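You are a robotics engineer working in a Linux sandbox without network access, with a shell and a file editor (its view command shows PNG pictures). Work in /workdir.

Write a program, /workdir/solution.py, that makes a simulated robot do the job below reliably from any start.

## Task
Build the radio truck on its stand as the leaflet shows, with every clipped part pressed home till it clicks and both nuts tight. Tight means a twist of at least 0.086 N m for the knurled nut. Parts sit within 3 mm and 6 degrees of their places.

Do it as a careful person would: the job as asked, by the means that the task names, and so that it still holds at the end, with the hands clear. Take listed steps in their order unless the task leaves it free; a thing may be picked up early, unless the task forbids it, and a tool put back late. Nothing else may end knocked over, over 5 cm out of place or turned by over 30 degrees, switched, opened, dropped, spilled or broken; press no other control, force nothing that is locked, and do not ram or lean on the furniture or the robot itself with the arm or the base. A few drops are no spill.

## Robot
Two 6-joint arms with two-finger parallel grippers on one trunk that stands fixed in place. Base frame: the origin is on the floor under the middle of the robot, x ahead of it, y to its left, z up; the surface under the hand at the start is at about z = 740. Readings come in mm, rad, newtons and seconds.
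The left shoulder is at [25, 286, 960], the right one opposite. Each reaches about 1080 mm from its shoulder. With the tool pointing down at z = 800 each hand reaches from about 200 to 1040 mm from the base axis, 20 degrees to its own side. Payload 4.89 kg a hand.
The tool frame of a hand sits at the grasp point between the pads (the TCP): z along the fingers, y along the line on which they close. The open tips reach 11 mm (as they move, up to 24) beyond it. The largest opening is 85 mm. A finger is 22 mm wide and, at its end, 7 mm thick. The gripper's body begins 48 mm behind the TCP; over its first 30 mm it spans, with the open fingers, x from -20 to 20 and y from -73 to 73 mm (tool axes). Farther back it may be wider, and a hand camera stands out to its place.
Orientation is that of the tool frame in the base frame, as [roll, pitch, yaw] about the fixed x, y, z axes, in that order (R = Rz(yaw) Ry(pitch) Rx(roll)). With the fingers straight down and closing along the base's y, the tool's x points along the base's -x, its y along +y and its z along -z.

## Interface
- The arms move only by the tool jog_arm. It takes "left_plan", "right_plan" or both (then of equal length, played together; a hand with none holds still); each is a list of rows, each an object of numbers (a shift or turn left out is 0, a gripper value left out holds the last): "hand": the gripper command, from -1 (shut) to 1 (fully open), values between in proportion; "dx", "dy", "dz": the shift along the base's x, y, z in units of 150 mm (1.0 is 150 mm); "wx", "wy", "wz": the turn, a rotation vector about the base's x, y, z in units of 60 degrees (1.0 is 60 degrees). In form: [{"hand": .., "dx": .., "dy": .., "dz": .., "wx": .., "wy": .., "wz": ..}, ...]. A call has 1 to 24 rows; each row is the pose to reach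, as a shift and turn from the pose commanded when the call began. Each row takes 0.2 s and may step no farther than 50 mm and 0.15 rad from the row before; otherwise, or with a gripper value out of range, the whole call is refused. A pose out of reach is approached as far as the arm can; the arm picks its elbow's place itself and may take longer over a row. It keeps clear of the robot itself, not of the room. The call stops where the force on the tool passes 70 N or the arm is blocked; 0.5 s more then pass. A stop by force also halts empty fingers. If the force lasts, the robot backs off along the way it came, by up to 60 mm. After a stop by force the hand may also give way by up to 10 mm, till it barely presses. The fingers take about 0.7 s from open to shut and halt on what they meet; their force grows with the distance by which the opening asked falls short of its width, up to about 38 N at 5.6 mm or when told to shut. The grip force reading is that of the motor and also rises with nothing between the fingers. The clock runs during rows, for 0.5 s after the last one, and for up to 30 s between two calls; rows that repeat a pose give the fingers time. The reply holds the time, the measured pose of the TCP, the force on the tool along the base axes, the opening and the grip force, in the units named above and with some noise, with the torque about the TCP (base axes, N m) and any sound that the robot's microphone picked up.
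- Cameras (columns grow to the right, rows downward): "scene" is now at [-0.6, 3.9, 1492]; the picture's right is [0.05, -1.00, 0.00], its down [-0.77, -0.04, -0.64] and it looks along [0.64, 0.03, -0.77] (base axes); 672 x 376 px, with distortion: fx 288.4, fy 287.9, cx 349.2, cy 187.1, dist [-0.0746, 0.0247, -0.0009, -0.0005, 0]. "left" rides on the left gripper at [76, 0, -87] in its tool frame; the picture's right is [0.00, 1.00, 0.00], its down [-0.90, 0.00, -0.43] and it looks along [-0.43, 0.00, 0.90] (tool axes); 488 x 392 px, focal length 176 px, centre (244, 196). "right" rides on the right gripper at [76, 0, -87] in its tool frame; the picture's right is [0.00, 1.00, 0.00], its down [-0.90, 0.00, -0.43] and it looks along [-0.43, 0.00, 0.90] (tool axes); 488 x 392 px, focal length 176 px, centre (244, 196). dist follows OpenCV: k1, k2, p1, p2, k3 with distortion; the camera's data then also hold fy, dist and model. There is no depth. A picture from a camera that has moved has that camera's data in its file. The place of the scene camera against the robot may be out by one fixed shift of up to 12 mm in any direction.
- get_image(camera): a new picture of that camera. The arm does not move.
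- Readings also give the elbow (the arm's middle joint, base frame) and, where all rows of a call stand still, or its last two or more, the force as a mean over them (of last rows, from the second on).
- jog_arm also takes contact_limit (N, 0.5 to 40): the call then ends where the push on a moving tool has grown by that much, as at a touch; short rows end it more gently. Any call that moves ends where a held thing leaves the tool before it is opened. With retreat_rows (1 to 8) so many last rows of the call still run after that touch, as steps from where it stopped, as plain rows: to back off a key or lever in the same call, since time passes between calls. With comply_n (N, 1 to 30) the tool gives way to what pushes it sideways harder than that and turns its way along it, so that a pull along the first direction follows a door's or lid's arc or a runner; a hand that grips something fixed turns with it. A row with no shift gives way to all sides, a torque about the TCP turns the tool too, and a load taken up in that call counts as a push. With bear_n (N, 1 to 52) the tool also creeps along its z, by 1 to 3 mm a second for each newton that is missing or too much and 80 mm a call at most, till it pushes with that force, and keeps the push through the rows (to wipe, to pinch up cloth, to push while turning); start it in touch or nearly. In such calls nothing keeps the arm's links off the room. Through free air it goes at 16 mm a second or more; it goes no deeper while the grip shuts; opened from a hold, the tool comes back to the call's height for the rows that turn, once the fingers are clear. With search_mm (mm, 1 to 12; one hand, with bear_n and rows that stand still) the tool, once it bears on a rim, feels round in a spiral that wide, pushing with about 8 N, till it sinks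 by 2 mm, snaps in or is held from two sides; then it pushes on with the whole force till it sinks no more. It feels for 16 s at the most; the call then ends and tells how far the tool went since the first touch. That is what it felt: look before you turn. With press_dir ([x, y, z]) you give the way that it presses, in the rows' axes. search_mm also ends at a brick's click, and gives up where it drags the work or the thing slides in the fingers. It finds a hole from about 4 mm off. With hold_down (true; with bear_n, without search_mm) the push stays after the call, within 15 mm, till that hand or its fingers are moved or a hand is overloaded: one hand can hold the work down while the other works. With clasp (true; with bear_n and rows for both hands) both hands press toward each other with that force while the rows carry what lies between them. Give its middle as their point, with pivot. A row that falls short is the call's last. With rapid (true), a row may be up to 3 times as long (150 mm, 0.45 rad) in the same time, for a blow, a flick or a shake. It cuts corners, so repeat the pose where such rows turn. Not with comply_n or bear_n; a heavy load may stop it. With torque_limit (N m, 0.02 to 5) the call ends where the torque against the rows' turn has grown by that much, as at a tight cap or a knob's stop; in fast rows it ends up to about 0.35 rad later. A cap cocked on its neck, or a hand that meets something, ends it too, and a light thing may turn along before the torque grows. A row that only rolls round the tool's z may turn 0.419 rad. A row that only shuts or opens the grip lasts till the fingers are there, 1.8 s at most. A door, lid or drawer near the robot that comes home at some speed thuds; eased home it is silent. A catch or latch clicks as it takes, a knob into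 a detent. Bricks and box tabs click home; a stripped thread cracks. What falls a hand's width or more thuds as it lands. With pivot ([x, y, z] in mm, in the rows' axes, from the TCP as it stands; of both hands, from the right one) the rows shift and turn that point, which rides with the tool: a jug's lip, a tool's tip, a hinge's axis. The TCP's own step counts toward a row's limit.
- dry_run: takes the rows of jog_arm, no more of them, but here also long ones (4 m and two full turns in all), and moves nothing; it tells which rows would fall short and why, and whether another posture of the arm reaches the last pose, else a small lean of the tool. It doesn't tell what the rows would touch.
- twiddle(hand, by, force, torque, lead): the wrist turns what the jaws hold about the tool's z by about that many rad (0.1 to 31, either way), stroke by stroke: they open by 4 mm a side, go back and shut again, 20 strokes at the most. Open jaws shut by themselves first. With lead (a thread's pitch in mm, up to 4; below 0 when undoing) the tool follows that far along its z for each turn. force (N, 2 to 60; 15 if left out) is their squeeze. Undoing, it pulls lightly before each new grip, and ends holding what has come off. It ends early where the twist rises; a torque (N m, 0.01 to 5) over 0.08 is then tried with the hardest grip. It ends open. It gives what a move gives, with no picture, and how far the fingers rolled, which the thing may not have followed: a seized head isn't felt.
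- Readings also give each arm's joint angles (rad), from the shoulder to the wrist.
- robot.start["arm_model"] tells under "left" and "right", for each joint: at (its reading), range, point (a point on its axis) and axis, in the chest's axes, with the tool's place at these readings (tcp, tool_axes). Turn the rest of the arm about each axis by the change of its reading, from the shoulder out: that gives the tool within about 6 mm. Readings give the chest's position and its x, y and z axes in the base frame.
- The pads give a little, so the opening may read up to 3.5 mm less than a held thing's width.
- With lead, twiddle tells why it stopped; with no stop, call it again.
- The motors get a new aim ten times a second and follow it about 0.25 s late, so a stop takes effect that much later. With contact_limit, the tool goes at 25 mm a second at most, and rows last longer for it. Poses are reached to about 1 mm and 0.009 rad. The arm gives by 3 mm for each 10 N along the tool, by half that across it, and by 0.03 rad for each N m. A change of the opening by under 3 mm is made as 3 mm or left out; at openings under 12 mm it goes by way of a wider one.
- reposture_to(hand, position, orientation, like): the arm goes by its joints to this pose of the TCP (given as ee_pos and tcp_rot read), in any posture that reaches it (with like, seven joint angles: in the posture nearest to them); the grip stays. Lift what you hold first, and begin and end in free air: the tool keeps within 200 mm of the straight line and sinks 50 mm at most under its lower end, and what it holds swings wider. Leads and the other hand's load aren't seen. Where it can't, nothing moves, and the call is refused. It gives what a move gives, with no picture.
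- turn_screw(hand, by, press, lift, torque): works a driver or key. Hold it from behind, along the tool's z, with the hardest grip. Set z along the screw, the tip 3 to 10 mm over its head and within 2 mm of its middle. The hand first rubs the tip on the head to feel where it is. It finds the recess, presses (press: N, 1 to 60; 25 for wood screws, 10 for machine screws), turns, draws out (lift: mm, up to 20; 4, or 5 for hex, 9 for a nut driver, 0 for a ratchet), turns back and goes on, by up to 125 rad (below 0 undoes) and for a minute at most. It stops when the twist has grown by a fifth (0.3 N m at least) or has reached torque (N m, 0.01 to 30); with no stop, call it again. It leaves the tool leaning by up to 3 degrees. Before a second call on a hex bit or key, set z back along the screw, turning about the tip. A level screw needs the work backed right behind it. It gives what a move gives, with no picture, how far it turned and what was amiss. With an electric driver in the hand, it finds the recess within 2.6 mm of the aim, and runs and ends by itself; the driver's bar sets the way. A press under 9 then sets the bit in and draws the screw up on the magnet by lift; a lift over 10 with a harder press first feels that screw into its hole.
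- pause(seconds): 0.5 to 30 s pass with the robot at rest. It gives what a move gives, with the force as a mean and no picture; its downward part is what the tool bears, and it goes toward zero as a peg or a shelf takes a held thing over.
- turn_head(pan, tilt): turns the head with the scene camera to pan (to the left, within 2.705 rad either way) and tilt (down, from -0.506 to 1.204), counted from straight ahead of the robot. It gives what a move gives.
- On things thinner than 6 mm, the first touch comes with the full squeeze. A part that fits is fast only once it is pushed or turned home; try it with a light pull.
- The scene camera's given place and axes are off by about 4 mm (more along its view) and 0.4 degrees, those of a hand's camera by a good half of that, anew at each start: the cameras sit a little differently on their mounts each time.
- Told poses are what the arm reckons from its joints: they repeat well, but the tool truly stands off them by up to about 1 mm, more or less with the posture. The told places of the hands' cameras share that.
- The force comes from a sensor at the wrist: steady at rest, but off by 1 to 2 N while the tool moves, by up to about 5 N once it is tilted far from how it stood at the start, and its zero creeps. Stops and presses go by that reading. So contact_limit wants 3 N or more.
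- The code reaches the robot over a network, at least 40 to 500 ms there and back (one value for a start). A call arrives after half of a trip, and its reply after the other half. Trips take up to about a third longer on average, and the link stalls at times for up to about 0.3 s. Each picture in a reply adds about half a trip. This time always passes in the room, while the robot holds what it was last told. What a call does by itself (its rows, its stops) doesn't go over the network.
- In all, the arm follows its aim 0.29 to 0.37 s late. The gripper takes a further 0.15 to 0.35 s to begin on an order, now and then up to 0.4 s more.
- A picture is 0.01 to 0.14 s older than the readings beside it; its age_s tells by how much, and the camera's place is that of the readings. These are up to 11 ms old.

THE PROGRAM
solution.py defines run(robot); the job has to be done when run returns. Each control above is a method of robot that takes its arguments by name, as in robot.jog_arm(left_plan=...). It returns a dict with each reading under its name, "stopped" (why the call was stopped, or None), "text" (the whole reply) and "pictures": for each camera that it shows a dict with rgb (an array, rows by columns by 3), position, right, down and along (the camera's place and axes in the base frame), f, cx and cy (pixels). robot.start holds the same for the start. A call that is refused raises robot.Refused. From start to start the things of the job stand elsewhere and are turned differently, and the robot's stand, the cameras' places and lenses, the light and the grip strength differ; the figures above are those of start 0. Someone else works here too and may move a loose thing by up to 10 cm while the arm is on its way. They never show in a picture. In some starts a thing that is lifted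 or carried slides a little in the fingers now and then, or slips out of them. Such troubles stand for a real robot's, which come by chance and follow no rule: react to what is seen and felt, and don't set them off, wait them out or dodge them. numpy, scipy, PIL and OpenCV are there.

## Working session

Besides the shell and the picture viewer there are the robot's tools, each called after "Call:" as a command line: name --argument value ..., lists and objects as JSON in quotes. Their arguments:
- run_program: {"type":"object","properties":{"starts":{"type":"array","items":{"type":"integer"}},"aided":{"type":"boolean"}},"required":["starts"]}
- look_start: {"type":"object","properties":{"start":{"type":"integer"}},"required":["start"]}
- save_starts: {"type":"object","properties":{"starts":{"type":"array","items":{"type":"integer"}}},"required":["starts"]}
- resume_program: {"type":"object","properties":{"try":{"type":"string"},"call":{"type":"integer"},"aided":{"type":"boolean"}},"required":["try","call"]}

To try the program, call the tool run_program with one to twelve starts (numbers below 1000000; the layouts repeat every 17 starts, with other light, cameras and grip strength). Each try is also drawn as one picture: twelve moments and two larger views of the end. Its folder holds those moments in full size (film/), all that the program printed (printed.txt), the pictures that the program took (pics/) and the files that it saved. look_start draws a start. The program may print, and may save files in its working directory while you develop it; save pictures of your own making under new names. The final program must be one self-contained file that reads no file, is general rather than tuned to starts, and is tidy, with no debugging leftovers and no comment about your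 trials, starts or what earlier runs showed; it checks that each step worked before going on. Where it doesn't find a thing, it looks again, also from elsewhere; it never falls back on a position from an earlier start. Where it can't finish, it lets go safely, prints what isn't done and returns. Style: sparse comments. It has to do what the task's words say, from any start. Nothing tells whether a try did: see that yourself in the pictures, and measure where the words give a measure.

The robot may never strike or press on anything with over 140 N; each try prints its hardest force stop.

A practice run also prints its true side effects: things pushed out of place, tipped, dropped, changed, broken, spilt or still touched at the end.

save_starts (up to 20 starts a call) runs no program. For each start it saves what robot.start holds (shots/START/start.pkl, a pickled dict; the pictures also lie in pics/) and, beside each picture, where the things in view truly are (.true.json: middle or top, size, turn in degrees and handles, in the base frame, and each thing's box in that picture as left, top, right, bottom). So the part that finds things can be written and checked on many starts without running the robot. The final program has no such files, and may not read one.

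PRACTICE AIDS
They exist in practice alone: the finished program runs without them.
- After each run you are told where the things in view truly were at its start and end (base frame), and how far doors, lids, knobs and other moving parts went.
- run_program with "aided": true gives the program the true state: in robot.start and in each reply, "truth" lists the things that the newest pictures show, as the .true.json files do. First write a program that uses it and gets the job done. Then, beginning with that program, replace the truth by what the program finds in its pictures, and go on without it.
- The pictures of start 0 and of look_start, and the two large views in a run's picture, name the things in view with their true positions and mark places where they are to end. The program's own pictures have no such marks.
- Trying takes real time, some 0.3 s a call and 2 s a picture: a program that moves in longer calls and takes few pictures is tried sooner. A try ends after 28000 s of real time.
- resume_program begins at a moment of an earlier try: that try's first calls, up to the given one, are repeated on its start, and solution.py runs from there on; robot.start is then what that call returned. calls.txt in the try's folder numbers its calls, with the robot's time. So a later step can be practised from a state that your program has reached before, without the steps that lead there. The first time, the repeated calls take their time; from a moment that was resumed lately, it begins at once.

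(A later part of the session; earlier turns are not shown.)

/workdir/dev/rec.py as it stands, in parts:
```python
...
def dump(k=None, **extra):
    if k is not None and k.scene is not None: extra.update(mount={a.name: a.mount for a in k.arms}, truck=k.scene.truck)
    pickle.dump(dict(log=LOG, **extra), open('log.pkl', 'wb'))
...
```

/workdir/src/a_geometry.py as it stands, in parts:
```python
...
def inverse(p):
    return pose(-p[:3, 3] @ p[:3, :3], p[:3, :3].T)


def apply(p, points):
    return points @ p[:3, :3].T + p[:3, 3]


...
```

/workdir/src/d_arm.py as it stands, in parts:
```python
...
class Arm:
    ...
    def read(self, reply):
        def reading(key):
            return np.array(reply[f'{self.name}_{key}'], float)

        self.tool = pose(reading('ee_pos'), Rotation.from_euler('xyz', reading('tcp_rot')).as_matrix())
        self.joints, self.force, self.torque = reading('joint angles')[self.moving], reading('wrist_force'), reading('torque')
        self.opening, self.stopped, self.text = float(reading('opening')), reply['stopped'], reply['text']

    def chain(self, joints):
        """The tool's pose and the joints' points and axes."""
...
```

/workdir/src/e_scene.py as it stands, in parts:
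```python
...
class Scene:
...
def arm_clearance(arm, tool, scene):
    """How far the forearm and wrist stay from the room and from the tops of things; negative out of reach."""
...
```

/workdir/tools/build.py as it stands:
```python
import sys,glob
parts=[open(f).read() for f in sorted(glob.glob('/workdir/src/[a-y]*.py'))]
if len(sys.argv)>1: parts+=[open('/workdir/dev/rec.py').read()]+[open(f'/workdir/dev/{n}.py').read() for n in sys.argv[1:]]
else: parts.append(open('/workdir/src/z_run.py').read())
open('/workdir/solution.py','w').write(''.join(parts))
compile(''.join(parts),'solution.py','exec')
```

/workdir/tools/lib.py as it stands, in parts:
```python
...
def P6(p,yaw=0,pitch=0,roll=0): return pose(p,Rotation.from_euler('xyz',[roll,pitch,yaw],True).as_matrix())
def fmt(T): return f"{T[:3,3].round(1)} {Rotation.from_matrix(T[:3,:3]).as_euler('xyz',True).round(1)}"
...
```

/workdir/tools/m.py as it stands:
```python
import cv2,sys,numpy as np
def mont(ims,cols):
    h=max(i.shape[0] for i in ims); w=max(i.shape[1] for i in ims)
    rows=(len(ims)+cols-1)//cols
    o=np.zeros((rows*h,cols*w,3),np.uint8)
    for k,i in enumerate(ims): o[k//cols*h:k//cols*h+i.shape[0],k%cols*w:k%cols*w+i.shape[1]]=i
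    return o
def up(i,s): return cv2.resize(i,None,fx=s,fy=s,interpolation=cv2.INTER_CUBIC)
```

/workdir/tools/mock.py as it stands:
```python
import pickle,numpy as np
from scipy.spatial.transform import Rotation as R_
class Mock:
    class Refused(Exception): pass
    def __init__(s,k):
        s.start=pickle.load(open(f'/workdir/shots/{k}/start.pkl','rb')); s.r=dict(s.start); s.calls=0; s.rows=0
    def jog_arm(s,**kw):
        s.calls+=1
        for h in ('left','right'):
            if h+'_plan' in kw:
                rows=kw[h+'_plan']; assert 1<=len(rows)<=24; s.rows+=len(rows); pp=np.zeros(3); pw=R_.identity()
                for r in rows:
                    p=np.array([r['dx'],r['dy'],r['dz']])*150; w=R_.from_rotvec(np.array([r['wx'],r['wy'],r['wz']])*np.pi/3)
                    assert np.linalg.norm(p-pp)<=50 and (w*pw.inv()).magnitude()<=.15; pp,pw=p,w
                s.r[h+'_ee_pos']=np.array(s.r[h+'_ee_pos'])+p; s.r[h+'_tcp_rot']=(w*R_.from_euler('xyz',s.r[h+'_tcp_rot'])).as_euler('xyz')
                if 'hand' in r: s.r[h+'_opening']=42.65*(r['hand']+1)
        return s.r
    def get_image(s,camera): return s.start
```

Call:
run_program --starts '[0,5,8,14]' --aided true

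```text
start 0: the program ran to its end; ended at 423 s after 182 calls; force stops 0; side effects: none; picture: runs/010_start0/film.png
truly, at the start (base frame, mm): geared axle middle [643.0, 257.0, 784.0], turned -7.0 degrees; plain axle middle [546.0, 477.0, 778.0], turned -17.0 degrees; battery pack middle [450.0, 255.0, 762.0], turned 134.0 degrees; battery strap middle [750.0, 391.0, 760.0], turned -97.0 degrees; truck body middle [783.0, -307.0, 780.0], turned -119.0 degrees; truck motor middle [472.0, 368.0, 766.0], turned 88.0 degrees; axle keeper middle [499.0, 95.0, 766.0], turned 31.0 degrees; axle keeper middle [467.0, 470.0, 759.0], turned 171.0 degrees; steering servo middle [427.0, 333.0, 755.0], turned 109.0 degrees; receiver middle [429.0, 75.0, 748.0], turned 174.0 degrees; knurled nut middle [406.0, -38.0, 746.0], turned 69.0 degrees; knurled nut middle [639.0, -17.0, 760.0], turned 81.0 degrees; bumper middle [559.0, -204.0, 762.0], turned 159.0 degrees; bumper middle [449.0, -282.0, 760.0], turned -71.0 degrees; post stopper middle [640.0, -230.0, 761.0], turned 103.0 degrees; post stopper middle [495.0, -32.0, 761.0], turned 117.0 degrees
truly, at the end (base frame, mm): geared axle middle [643.0, 257.0, 784.0], turned -7.0 degrees; plain axle middle [546.0, 477.0, 778.0], turned -17.0 degrees; battery pack middle [450.0, 255.0, 762.0], turned 134.0 degrees; battery strap middle [750.0, 391.0, 760.0], turned -97.0 degrees; truck body middle [783.0, -307.0, 780.0], turned -119.0 degrees; truck motor middle [472.0, 368.0, 766.0], turned 88.0 degrees; axle keeper middle [499.0, 95.0, 766.0], turned 31.0 degrees; axle keeper middle [467.0, 470.0, 759.0], turned 171.0 degrees; steering servo middle [427.0, 333.0, 755.0], turned 109.0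 degrees; receiver middle [429.0, 75.0, 748.0], turned 174.0 degrees; knurled nut middle [406.0, -38.0, 746.0], turned 69.0 degrees; bumper middle [559.0, -204.0, 762.0], turned 159.0 degrees; bumper middle [449.0, -282.0, 760.0], turned -71.0 degrees; post stopper middle [640.0, -230.0, 761.0], turned 103.0 degrees; post stopper middle [495.0, -32.0, 761.0], turned 117.0 degrees; spoiler middle [567.0, -285.0, 771.0], turned 113.0 degrees
88 33.459327613

start 5: the program crashed; ended at 130 s after 65 calls; force stops 0; side effects: none; picture: runs/010_start5/film.png
truly, at the start (base frame, mm): geared axle middle [566.0, 264.0, 778.0], turned -86.0 degrees; plain axle middle [844.0, 534.0, 778.0], turned -1.0 degrees; battery pack middle [636.0, 511.0, 763.0], turned -175.0 degrees; battery strap middle [843.0, 246.0, 760.0], turned 97.0 degrees; truck body middle [872.0, -266.0, 784.0], turned -118.0 degrees; truck motor middle [788.0, 355.0, 766.0], turned 99.0 degrees; axle keeper middle [592.0, 359.0, 759.0], turned -68.0 degrees; axle keeper middle [749.0, 562.0, 752.0], turned -97.0 degrees; steering servo middle [614.0, 457.0, 760.0], turned 167.0 degrees; receiver middle [795.0, 254.0, 762.0], turned 14.0 degrees; knurled nut middle [538.0, 37.0, 746.0], turned 131.0 degrees; knurled nut middle [674.0, 155.0, 760.0], turned -128.0 degrees; bumper middle [636.0, 88.0, 762.0], turned -148.0 degrees; bumper middle [612.0, -297.0, 762.0], turned -13.0 degrees; post stopper middle [841.0, -44.0, 761.0], turned -176.0 degrees; post stopper middle [811.0, -15.0, 761.0], turned -13.0 degrees
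truly, at the end (base frame, mm): geared axle middle [566.0, 264.0, 778.0], turned -86.0 degrees; plain axle middle [844.0, 534.0, 778.0], turned -1.0 degrees; battery pack middle [636.0, 511.0, 763.0], turned -175.0 degrees; battery strap middle [843.0, 246.0, 760.0], turned 97.0 degrees; truck body middle [872.0, -266.0, 784.0], turned -118.0 degrees; truck motor middle [788.0, 355.0, 766.0], turned 99.0 degrees; axle keeper middle [592.0, 359.0, 759.0], turned -68.0 degrees; axle keeper middle [749.0, 562.0, 752.0], turned -97.0 degrees; steering servo middle [614.0, 457.0, 760.0], turned 167.0 degrees; receiver middle [795.0, 254.0, 762.0], turned 14.0 degrees; knurled nut middle [538.0, 37.0, 746.0], turned 131.0 degrees; knurled nut middle [674.0, 155.0, 760.0], turned -128.0 degrees; bumper middle [636.0, 88.0, 762.0], turned -148.0 degrees; bumper middle [612.0, -297.0, 762.0], turned -13.0 degrees; spoiler middle [575.0, -95.0, 758.0], turned 73.0 degrees; lamp bar middle [738.0, -108.0, 760.0], turned -74.0 degrees
30 19.447898575
Traceback (most recent call last):
  File "solution.py", line 1224, in run
    vs=k.close_views(arm,t); close.append((t.kind,t.place,[v.index for v in vs]))
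  File "solution.py", line 1005, in close_views
    return [self.look_from(arm, tool) for tool in (tools if arm.joints[5] < 0 else tools[::-1])]
            ~~~~~~~~~~~~~~^^^^^^^^^^^
  File "solution.py", line 944, in look_from
    self.travel(arm, tool, WIDEST, rest=2)
    ~~~~~~~~~~~^^^^^^^^^^^^^^^^^^^^^^^^^^^
  File "solution.py", line 931, in travel
    self.go(arm, goal, opening, load, rest)
    ~~~~~~~^^^^^^^^^^^^^^^^^^^^^^^^^^^^^^^^
  File "solution.py", line 938, in go
    raise Trouble(f'the {arm.name} arm was stopped: {arm.stopped}')
<run_path>.Trouble: the left arm was stopped: stopped in row 13 (left hand): the arm was blocked; the commanded pose is now the measured one

start 8: the program ran to its end; ended at 400 s after 181 calls; force stops 0; side effects: none; picture: runs/010_start8/film.png
truly, at the start (base frame, mm): geared axle middle [533.0, 550.0, 770.0], turned -69.0 degrees; plain axle middle [725.0, 300.0, 784.0], turned -90.0 degrees; battery pack middle [586.0, 159.0, 763.0], turned 165.0 degrees; battery strap middle [719.0, 104.0, 760.0], turned -13.0 degrees; truck body middle [783.0, -406.0, 784.0], turned 135.0 degrees; truck motor middle [761.0, 403.0, 766.0], turned 77.0 degrees; axle keeper middle [489.0, 172.0, 759.0], turned -76.0 degrees; axle keeper middle [832.0, 310.0, 750.0], turned 4.0 degrees; steering servo middle [487.0, 67.0, 751.0], turned -7.0 degrees; receiver middle [459.0, 284.0, 748.0], turned 12.0 degrees; knurled nut middle [729.0, 6.0, 760.0], turned -70.0 degrees; knurled nut middle [461.0, -134.0, 746.0], turned 141.0 degrees; bumper middle [557.0, -36.0, 762.0], turned 153.0 degrees; bumper middle [730.0, -179.0, 762.0], turned -6.0 degrees; post stopper middle [683.0, -211.0, 761.0], turned 149.0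 degrees; post stopper middle [795.0, 138.0, 761.0], turned 96.0 degrees
truly, at the end (base frame, mm): geared axle middle [533.0, 550.0, 770.0], turned -69.0 degrees; plain axle middle [725.0, 300.0, 784.0], turned -90.0 degrees; battery pack middle [586.0, 159.0, 763.0], turned 165.0 degrees; battery strap middle [719.0, 104.0, 760.0], turned -13.0 degrees; truck body middle [783.0, -406.0, 784.0], turned 135.0 degrees; truck motor middle [761.0, 403.0, 766.0], turned 77.0 degrees; axle keeper middle [489.0, 172.0, 759.0], turned -76.0 degrees; axle keeper middle [832.0, 310.0, 750.0], turned 4.0 degrees; steering servo middle [487.0, 67.0, 751.0], turned -7.0 degrees; receiver middle [459.0, 284.0, 748.0], turned 12.0 degrees; knurled nut middle [729.0, 6.0, 760.0], turned -70.0 degrees; knurled nut middle [461.0, -134.0, 746.0], turned 141.0 degrees; bumper middle [557.0, -36.0, 762.0], turned 153.0 degrees; bumper middle [730.0, -179.0, 762.0], turned -6.0 degrees; post stopper middle [683.0, -211.0, 761.0], turned 149.0 degrees; spoiler middle [476.0, -324.0, 757.0], turned -49.0 degrees
88 33.333998825

start 14: the program crashed; ended at 118 s after 67 calls; force stops 0; side effects: none; picture: runs/010_start14/film.png
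truly, at the start (base frame, mm): geared axle middle [725.0, 265.0, 784.0], turned -90.0 degrees; plain axle middle [771.0, 393.0, 784.0], turned 41.0 degrees; battery pack middle [482.0, 448.0, 749.0], turned 88.0 degrees; battery strap middle [567.0, -61.0, 760.0], turned 91.0 degrees; truck body middle [743.0, -265.0, 784.0], turned -90.0 degrees; truck motor middle [633.0, 414.0, 766.0], turned 167.0 degrees; axle keeper middle [444.0, 219.0, 750.0], turned 141.0 degrees; axle keeper middle [754.0, 189.0, 766.0], turned 91.0 degrees; steering servo middle [493.0, 302.0, 751.0], turned 108.0 degrees; receiver middle [475.0, 109.0, 748.0], turned 27.0 degrees; knurled nut middle [695.0, 212.0, 760.0], turned 156.0 degrees; knurled nut middle [767.0, 127.0, 760.0], turned -130.0 degrees; bumper middle [480.0, 33.0, 755.0], turned -50.0 degrees; bumper middle [710.0, -14.0, 762.0], turned -129.0 degrees; post stopper middle [498.0, -99.0, 747.0], turned 93.0 degrees; post stopper middle [788.0, -2.0, 761.0], turned -32.0 degrees
truly, at the end (base frame, mm): geared axle middle [725.0, 265.0, 784.0], turned -90.0 degrees; plain axle middle [771.0, 393.0, 784.0], turned 41.0 degrees; battery pack middle [482.0, 448.0, 749.0], turned 88.0 degrees; battery strap middle [567.0, -61.0, 760.0], turned 91.0 degrees; truck body middle [743.0, -265.0, 784.0], turned -90.0 degrees; truck motor middle [633.0, 414.0, 766.0], turned 167.0 degrees; axle keeper middle [444.0, 219.0, 750.0], turned 141.0 degrees; axle keeper middle [754.0, 189.0, 766.0], turned 91.0 degrees; steering servo middle [493.0, 302.0, 751.0], turned 108.0 degrees; receiver middle [475.0, 109.0, 748.0], turned 27.0 degrees; knurled nut middle [695.0, 212.0, 760.0], turned 156.0 degrees; knurled nut middle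 [767.0, 127.0, 760.0], turned -130.0 degrees; bumper middle [480.0, 33.0, 755.0], turned -50.0 degrees; bumper middle [710.0, -14.0, 762.0], turned -129.0 degrees; spoiler middle [628.0, -376.0, 771.0], turned -127.0 degrees; lamp bar middle [522.0, -208.0, 760.0], turned 140.0 degrees
31 19.394668574
Traceback (most recent call last):
  File "solution.py", line 1224, in run
    vs=k.close_views(arm,t); close.append((t.kind,t.place,[v.index for v in vs]))
  File "solution.py", line 1005, in close_views
    return [self.look_from(arm, tool) for tool in (tools if arm.joints[5] < 0 else tools[::-1])]
            ~~~~~~~~~~~~~~^^^^^^^^^^^
  File "solution.py", line 944, in look_from
    self.travel(arm, tool, WIDEST, rest=2)
    ~~~~~~~~~~~^^^^^^^^^^^^^^^^^^^^^^^^^^^
  File "solution.py", line 931, in travel
    self.go(arm, goal, opening, load, rest)
    ~~~~~~~^^^^^^^^^^^^^^^^^^^^^^^^^^^^^^^^
  File "solution.py", line 938, in go
    raise Trouble(f'the {arm.name} arm was stopped: {arm.stopped}')
<run_path>.Trouble: the left arm was stopped: stopped in row 19 (left hand): the arm was blocked (forearm on something outside); the commanded pose is now the measured one
```

```bash
cd /workdir; tail -4 runs/010_start5/notes.txt; tail -8 runs/010_start14/notes.txt; ls runs/010_start14/film; python - <<'E'
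import cv2,glob
import numpy as np
cv2.imwrite('v/a.png',np.hstack([cv2.imread(sorted(glob.glob(f'runs/010_start{s}/film/*'))[-1]) for s in (5,14)]))
E
```

```text
[19] calibrated right [735.   89.8 784.8] [  0.   -0.  -87.1] [0.23, 0.21]
[44] calibrated left [733.   89.7 781.3] [ -0.   -0.  -89.8] [0.43, 0.36]
[60] checkpoint stock
[65]     jog_arm {} -> stopped in row 13 (left hand): the arm was blocked; the commanded pose is now the measured one | left joints allow a turn about the tool's z of: [5.76, -0.349] the left forearm leant on something, up to 24 N stops so far: 1 stopped in row 13 (left hand): the arm was blocked; the commanded pose is now the measured one
[19] calibrated right [633.2  40.2 780.9] [ -0.   -0.  -89.9] [0.62, 0.52]
[48] calibrated left [633.   40.1 781.8] [ -0.  -0. -90.] [0.64, 0.5]
[66] checkpoint stock
[67]     jog_arm {} -> stopped in row 19 (left hand): the arm was blocked (forearm on something outside); the commanded pose is now the measured one | left joints allow a turn about the tool's z of: [0.349, -5.76] the left forearm leant on something, up to 47 N hardest press of base, trunk or arm so far: 41 N stops so far: 1 stopped in row 19 (left hand): the arm was blocked (forearm on something outside); the commanded pose is now the measured one
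00_0s.png
01_5s.png
02_19s.png
03_25s.png
04_41s.png
05_48s.png
06_62s.png
07_68s.png
08_80s.png
09_87s.png
10_118s.png
11_118s.png
```

View /workdir/runs/010_start14/film.png

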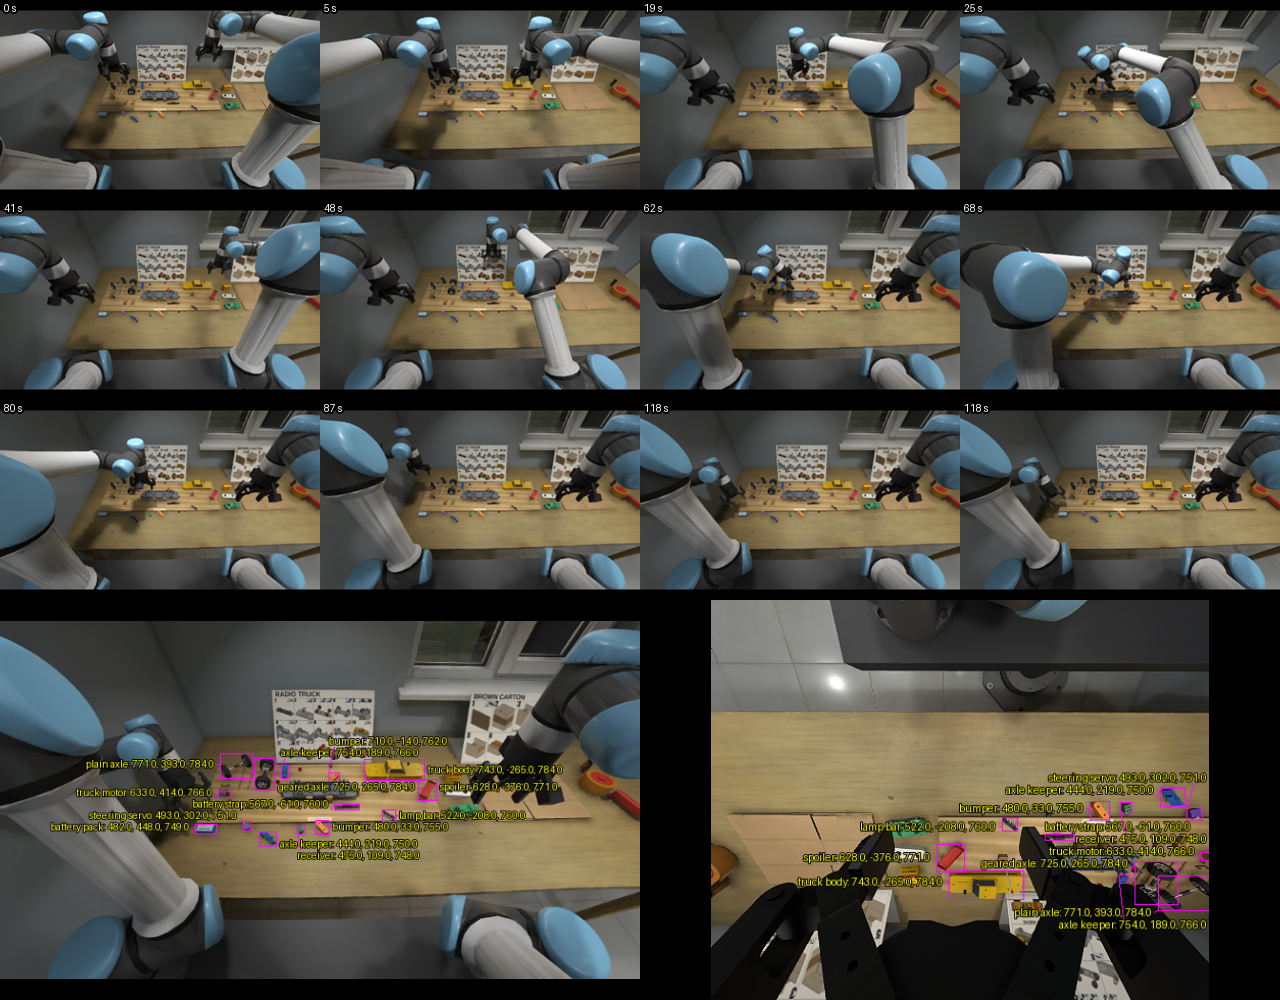

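```bash
cd /workdir; cat > dev/peek.py <<'E'
def run(robot):
    pickle.dump({k:v for k,v in robot.start.items()},open('peek.pkl','wb'))
    print({k:v for k,v in robot.start.items() if k.startswith('left')})
E
python tools/build.py peek; python - <<'E'
exec(open('/workdir/tools/lib.py').read())
from mock import Mock
r=Mock(0); a=Arm(r,'left'); print(r.start['arm_model']['left']); print(a.points); print(a.axes); print(r.start['left_elbow'])
E
```

```text
{'at': [0.25429, 0.11345, 0.0, 1.69908, 1.8127, 1.57062, 0.25429], 'range': [[-2.96706, 2.96706], [-1.65806, 1.95477], [0.0, 0.0], [0.03491, 2.86234], [-1.15192, 4.76475], [-2.96706, 2.96706], [-3.05433, 3.05433]], 'point': [[60.0, 420.0, 0.0], [25.3, 286.4, 0.0], [25.3, 286.4, 0.0], [104.8, 401.1, 422.3], [473.2, 305.4, 328.4], [441.2, 182.5, 328.4], [538.0, 157.3, 228.4]], 'axis': [[0.0, 0.0, -1.0], [0.2515, 0.9678, 0.0], [0.0, 0.0, 0.0], [0.2515, 0.9678, 0.0], [-0.2515, -0.9678, 0.0], [0.9678, -0.2515, 0.0001], [0.0, 0.0001, 1.0]], 'slides': [False, False, False, False, False, False, False], 'tcp': [538.0, 157.3, 86.4], 'tool_axes': [[-1.0, -0.0001, 0.0], [-0.0001, 1.0, -0.0001], [0.0, -0.0001, -1.0]]}
[[  60.   420.1  960.1]
 [  25.3  286.5  960.1]
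 [ 104.8  401.2 1382.4]
 [ 473.2  305.5 1288.5]
 [ 441.2  182.6 1288.5]
 [ 538.   157.4 1188.5]]
[[ 0.    0.   -1.  ]
 [ 0.25  0.97  0.  ]
 [ 0.25  0.97  0.  ]
 [-0.25 -0.97  0.  ]
 [ 0.97 -0.25  0.  ]
 [ 0.    0.    1.  ]]
[105.1, 401.1, 1381.9]
```

Call:
resume_program --try "010_start14" --call 67

```text
start 14: the program ran to its end; ended at 118 s after 0 calls; force stops 0; side effects: none; picture: runs/011_start14/film.png
truly, at the start (base frame, mm): geared axle middle [725.0, 265.0, 784.0], turned -90.0 degrees; plain axle middle [771.0, 393.0, 784.0], turned 41.0 degrees; battery pack middle [482.0, 448.0, 749.0], turned 88.0 degrees; battery strap middle [567.0, -61.0, 760.0], turned 91.0 degrees; truck body middle [743.0, -265.0, 784.0], turned -90.0 degrees; truck motor middle [633.0, 414.0, 766.0], turned 167.0 degrees; axle keeper middle [444.0, 219.0, 750.0], turned 141.0 degrees; axle keeper middle [754.0, 189.0, 766.0], turned 91.0 degrees; steering servo middle [493.0, 302.0, 751.0], turned 108.0 degrees; receiver middle [475.0, 109.0, 748.0], turned 27.0 degrees; knurled nut middle [695.0, 212.0, 760.0], turned 156.0 degrees; knurled nut middle [767.0, 127.0, 760.0], turned -130.0 degrees; bumper middle [480.0, 33.0, 755.0], turned -50.0 degrees; bumper middle [710.0, -14.0, 762.0], turned -129.0 degrees; post stopper middle [498.0, -99.0, 747.0], turned 93.0 degrees; post stopper middle [788.0, -2.0, 761.0], turned -32.0 degrees
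truly, at the end (base frame, mm): geared axle middle [725.0, 265.0, 784.0], turned -90.0 degrees; plain axle middle [771.0, 393.0, 784.0], turned 41.0 degrees; battery pack middle [482.0, 448.0, 749.0], turned 88.0 degrees; battery strap middle [567.0, -61.0, 760.0], turned 91.0 degrees; truck body middle [743.0, -265.0, 784.0], turned -90.0 degrees; truck motor middle [633.0, 414.0, 766.0], turned 167.0 degrees; axle keeper middle [444.0, 219.0, 750.0], turned 141.0 degrees; axle keeper middle [754.0, 189.0, 766.0], turned 91.0 degrees; steering servo middle [493.0, 302.0, 751.0], turned 108.0 degrees; receiver middle [475.0, 109.0, 748.0], turned 27.0 degrees; knurled nut middle [695.0, 212.0, 760.0], turned 156.0 degrees; knurled nut middle [767.0, 127.0, 760.0], turned -130.0 degrees; bumper middle [480.0, 33.0, 755.0], turned -50.0 degrees; bumper middle [710.0, -14.0, 762.0], turned -129.0 degrees; post stopper middle [498.0, -99.0, 747.0], turned 93.0 degrees; spoiler middle [628.0, -376.0, 771.0], turned -127.0 degrees
{'left_ee_pos': [505.3, 444.2, 858.7], 'left_tcp_rot': [-3.1, 0.363, 0.88], 'left_wrist_force': [-0.1, -0.5, 1.6], 'left_torque': [0.1, -0.09, -0.01], 'left_opening': 85.0, 'left_gripper_force': 0.1, 'left_joint angles': [-0.426, 0.246, 0.0, 2.026, 1.927, 1.454, -2.717], 'left_elbow': [156.9, 456.8, 1372.0], "left joints allow a turn about the tool's z of": [0.349, -5.76]}
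```

Call:
resume_program --try "010_start5" --call 65

```text
start 5: the program ran to its end; ended at 130 s after 0 calls; force stops 0; side effects: none; picture: runs/012_start5/film.png
truly, at the start (base frame, mm): geared axle middle [566.0, 264.0, 778.0], turned -86.0 degrees; plain axle middle [844.0, 534.0, 778.0], turned -1.0 degrees; battery pack middle [636.0, 511.0, 763.0], turned -175.0 degrees; battery strap middle [843.0, 246.0, 760.0], turned 97.0 degrees; truck body middle [872.0, -266.0, 784.0], turned -118.0 degrees; truck motor middle [788.0, 355.0, 766.0], turned 99.0 degrees; axle keeper middle [592.0, 359.0, 759.0], turned -68.0 degrees; axle keeper middle [749.0, 562.0, 752.0], turned -97.0 degrees; steering servo middle [614.0, 457.0, 760.0], turned 167.0 degrees; receiver middle [795.0, 254.0, 762.0], turned 14.0 degrees; knurled nut middle [538.0, 37.0, 746.0], turned 131.0 degrees; knurled nut middle [674.0, 155.0, 760.0], turned -128.0 degrees; bumper middle [636.0, 88.0, 762.0], turned -148.0 degrees; bumper middle [612.0, -297.0, 762.0], turned -13.0 degrees; post stopper middle [841.0, -44.0, 761.0], turned -176.0 degrees; post stopper middle [811.0, -15.0, 761.0], turned -13.0 degrees
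truly, at the end (base frame, mm): geared axle middle [566.0, 264.0, 778.0], turned -86.0 degrees; plain axle middle [844.0, 534.0, 778.0], turned -1.0 degrees; battery pack middle [636.0, 511.0, 763.0], turned -175.0 degrees; battery strap middle [843.0, 246.0, 760.0], turned 97.0 degrees; truck body middle [872.0, -266.0, 784.0], turned -118.0 degrees; truck motor middle [788.0, 355.0, 766.0], turned 99.0 degrees; axle keeper middle [592.0, 359.0, 759.0], turned -68.0 degrees; axle keeper middle [749.0, 562.0, 752.0], turned -97.0 degrees; steering servo middle [614.0, 457.0, 760.0], turned 167.0 degrees; receiver middle [795.0, 254.0, 762.0], turned 14.0 degrees; knurled nut middle [538.0, 37.0, 746.0], turned 131.0 degrees; knurled nut middle [674.0, 155.0, 760.0], turned -128.0 degrees; bumper middle [636.0, 88.0, 762.0], turned -148.0 degrees; bumper middle [612.0, -297.0, 762.0], turned -13.0 degrees; post stopper middle [841.0, -44.0, 761.0], turned -176.0 degrees; post stopper middle [811.0, -15.0, 761.0], turned -13.0 degrees
{'left_ee_pos': [763.4, 559.1, 856.4], 'left_tcp_rot': [3.131, 0.354, -0.138], 'left_wrist_force': [1.4, 0.2, 0.7], 'left_torque': [-0.07, 0.14, 0.03], 'left_opening': 85.1, 'left_gripper_force': 0.1, 'left_joint angles': [-0.332, 0.852, 0.0, 1.042, 1.571, 1.721, 2.697], 'left_elbow': [365.1, 518.1, 1240.2], "left joints allow a turn about the tool's z of": [5.76, -0.349]}
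```

```bash
cd /workdir; python - <<'E'
exec(open('/workdir/tools/lib.py').read())
from mock import Mock
for s,j,T in ((14,[-0.426, 0.246, 2.026, 1.927, 1.454, -2.717],P6((633,40,781),-90)),(5,[-0.332, 0.852, 1.042, 1.571, 1.721, 2.697],P6((733,89.8,781),-90))):
    r=Mock(s); a=Arm(r,'left'); tool,pts,ax=a.chain(np.array(j)); print(fmt(tool)); print(apply(inverse(T),pts))
    # distal link ends along the joint axes
    print('elbow end', [apply(inverse(T),pts[2]+k*ax[2]) for k in (-60,60,130,190)])
    print('wrist1 end', [apply(inverse(T),pts[3]-k*ax[3]) for k in (0,60)])
    print(arm_clearance(a,tool,Scene(T)))
E
cat runs/010_start0/notes.txt | head -70
```

```text
[505.8 444.1 859.2] [-177.6   20.7   50.3]
[[-379.9  -572.9   178.9 ]
 [-254.18 -515.88  178.9 ]
 [-416.24 -475.79  591.08]
 [-540.05 -202.96  338.23]
 [-424.47 -150.53  338.24]
 [-438.83  -90.61  210.93]]
elbow end [array([-361.6 , -451.  ,  591.08]), array([-470.88, -500.58,  591.08]), array([-534.62, -529.51,  591.08]), array([-589.26, -554.31,  591.08])]
wrist1 end [array([-540.05, -202.96,  338.23]), array([-594.68, -227.75,  338.23])]
22.954224
[763.5 559.1 856.7] [179.5  20.3  -7.9]
[[-330.2  -673.    179.  ]
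 [-199.76 -628.01  179.  ]
 [-427.85 -368.32  458.83]
 [-549.01  -16.91  334.26]
 [-428.95   24.49  334.26]
 [-463.73   79.57  208.79]]
elbow end [array([-371.13, -348.76,  458.83]), array([-484.57, -387.88,  458.83]), array([-550.75, -410.7 ,  458.83]), array([-607.47, -430.26,  458.83])]
wrist1 end [array([-549.01,  -16.91,  334.26]), array([-605.73,  -36.47,  334.26])]
13.992676
[19] calibrated right [583.2  39.8 781. ] [ -0.    0.  -90.1] [0.6, 0.49]
[48] calibrated left [583.   40.3 780.9] [  0.    0.1 -90.1] [0.6, 0.5]
[66] checkpoint stock
[72] plain axle 3 [547.2 478.5 776.1] [  7.9   0.  162.6] 
      [545.7 477.  777.9] [  8.3   0.  163. ] 0.72 0.51 
      [545.7 477.1 777.9] [  8.3   0.  163. ] 0.72 0.51 
      [545.7 477.1 777.9] [ -8.3  -0.  -17. ] 0.72 0.51
[78] keeper 3 [466.6 471.4 759.7] [ 13.4 -10.9 166.8] 
      [466.6 470.6 758.7] [ 13.3   1.8 170.5] 0.92 0.70 
      [466.6 470.6 758.7] [ 13.2   2.  170.6] 0.92 0.69 
      [466.6 470.6 758.7] [ 13.3   2.6 170.7] 0.92 0.69
[84] strap 3 [750.5 393.7 755.1] [13.4  1.8 82.1] 
      [749.8 391.  753.8] [  0.    0.  -97.5] 0.65 0.65 
      [749.8 391.  753.8] [-0.  -0.  82.5] 0.65 0.65 
      [749.8 391.  753.8] [-0.  -0.  82.5] 0.65 0.65
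[90] motor 3 [470.6 368.2 766.4] [ 2.1  0.  90.5] 
      [471.7 368.1 765.6] [-0.2  0.  88.6] 0.55 0.67 
      [471.7 368.2 765.7] [-0.   0.  88.7] 0.55 0.64 
      [471.7 368.2 765.7] [-0.   0.  88.7] 0.55 0.64
[96] servo 3 [427.9 333.8 755.4] [  4.6  -0.7 114.3] 
      [427.2 332.5 754.9] [  0.   -0.  109.8] 0.83 0.69 
      [427.1 332.5 754.9] [  0.   -0.  109.9] 0.83 0.68 
      [427.1 332.5 754.9] [  0.   -0.  109.9] 0.83 0.68
[102] geared axle 3 [642.7 256.6 783.5] [ 0.3  0.  -6.8] 
      [642.6 256.9 783.5] [-0.  -0.  -6.7] 0.66 0.57 
      [642.6 256.9 783.5] [-0.  -0.  -6.7] 0.66 0.57 
      [642.6 256.9 783.5] [-0.  -0.  -6.7] 0.66 0.57
[108] battery 3 [448.5 256.4 760.6] [ 16.9 -16.3 -46.1] 
      [450.1 254.9 761.5] [ 16.9 -17.3 -46.3] 0.81 0.60 
      [450.1 254.9 761.5] [-16.8  17.3 133.7] 0.81 0.60 
      [450.3 254.8 761.5] [ 17.2 -17.9 -46.5] 0.81 0.59
[114] keeper 3 [499.6  95.4 765.4] [   0.3   -2.6 -150. ] 
      [498.9  95.4 765.3] [ 0.   0.  30.6] 0.90 0.71 
      [498.9  95.4 765.3] [  -0.    -0.  -149.4] 0.90 0.71 
      [498.9  95.4 765.3] [ 0.   0.  30.6] 0.90 0.71
[120] receiver 3 [429.1  75.5 748.6] [176.4  -1.5  -2.3] 
      [428.9  75.2 747.9] [ -0.   0. 173.] 0.62 0.78 
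      [428.9  75.2 747.9] [ 0. -0. -7.] 0.62 0.77 
      [429.1  75.2 747.9] [-180.    -0.    -6.8] 0.84 0.68
[126] stopper 3 [467.7  66.8 760.8] [-86.1 -75.5  -3.5] 
      [467.   66.9 760.4] [ 96.  -72.9 167.3] 0.03 0.28 
      [467.4  65.8 761. ] [-92.6 -75.5  -4.1] -0.01 0.28 
      [467.5  66.5 760.7] [174.1 -90.  -72.7] -0.01 0.28
[133] nut 3 [638.8 -17.  760.6] [ 1.7  3.  49.1] 
      [638.5 -17.7 760.9] [ 0.1  4.6 49. ] 0.48 0.78 
      [638.8 -17.4 760.4] [  0.   -0.  -94.3] 0.42 0.75 
      [639.6 -17.5 761.9] [-134.5  -76.7   83.7] 0.55 0.53
[139] stopper 3 [494.5 -32.4 763. ] [30.1  2.2 34.1] 
      [494.7 -32.2 760.8] [14.1  0.5 34.1] 0.15 0.61 
      [495.  -32.3 760.8] [-69.8 -68.1  91.8] 0.20 0.53 
      [495.6 -33.  761.3] [ 31.9 -53.7  99.9] 0.23 0.51
[145] nut 3 [406.  -37.3 746.5] [   1.6    1.9 -156. ] 
      [406.6 -38.3 746.6] [   3.6   -0.2 -158.2] 0.63 0.65 
      [407.5 -38.1 746.8] [ -3.4 -11.2  12.7] 0.59 0.59 
      [407.  -38.2 748.6] [ -3.9 -23.5 140.2] 0.67 0.50
[151] bumper 3 [ 559.4 -204.   762.4] [ -0.4   3.1 -20.6] 
      [ 558.9 -204.6  761.9] [  0.   -0.  -21.3] 0.83 0.80 
      [ 558.9 -204.6  761.9] [  0.   -0.  -21.3] 0.83 0.80 
      [ 558.9 -204.6  761.9] [  0.   -0.  -21.3] 0.83 0.80
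[157] aerial 3 [ 599.3 -214.7  768.6] [  0.    0.1 -90.1] 
      [ 600.2 -215.3  770.2] [  0.1  -0.1 -93.5] -0.52 0.72
[163] bumper 3 [ 448.2 -282.1  759.8] [ 24.3  -8.  -69.4] 
      [ 448.7 -282.5  759.7] [ 24.9  -9.  -71.2] 0.83 0.84 
      [ 448.7 -282.6  759.7] [-24.9   9.  108.8] 0.83 0.84 
      [ 448.7 -282.5  759.7] [ 24.9  -8.9 -71.1] 0.83 0.84
[169] spoiler 3 [ 567.4 -278.3  795.5] [173.1 -16.9 -63.9] 
      [ 567.1 -285.6  755.4] [ -0.5   0.9 112.7] 0.84 0.57 
      [ 567.  -285.5  755.4] [ -0.4   0.5 112.8] 0.84 0.57 
      [ 567.  -285.6  755.4] [ -0.3   0.6 112.8] 0.84 0.57
[176] body 3 [ 782.4 -305.3  776.4] [  -3.6   -2.4 -116.2] 
```

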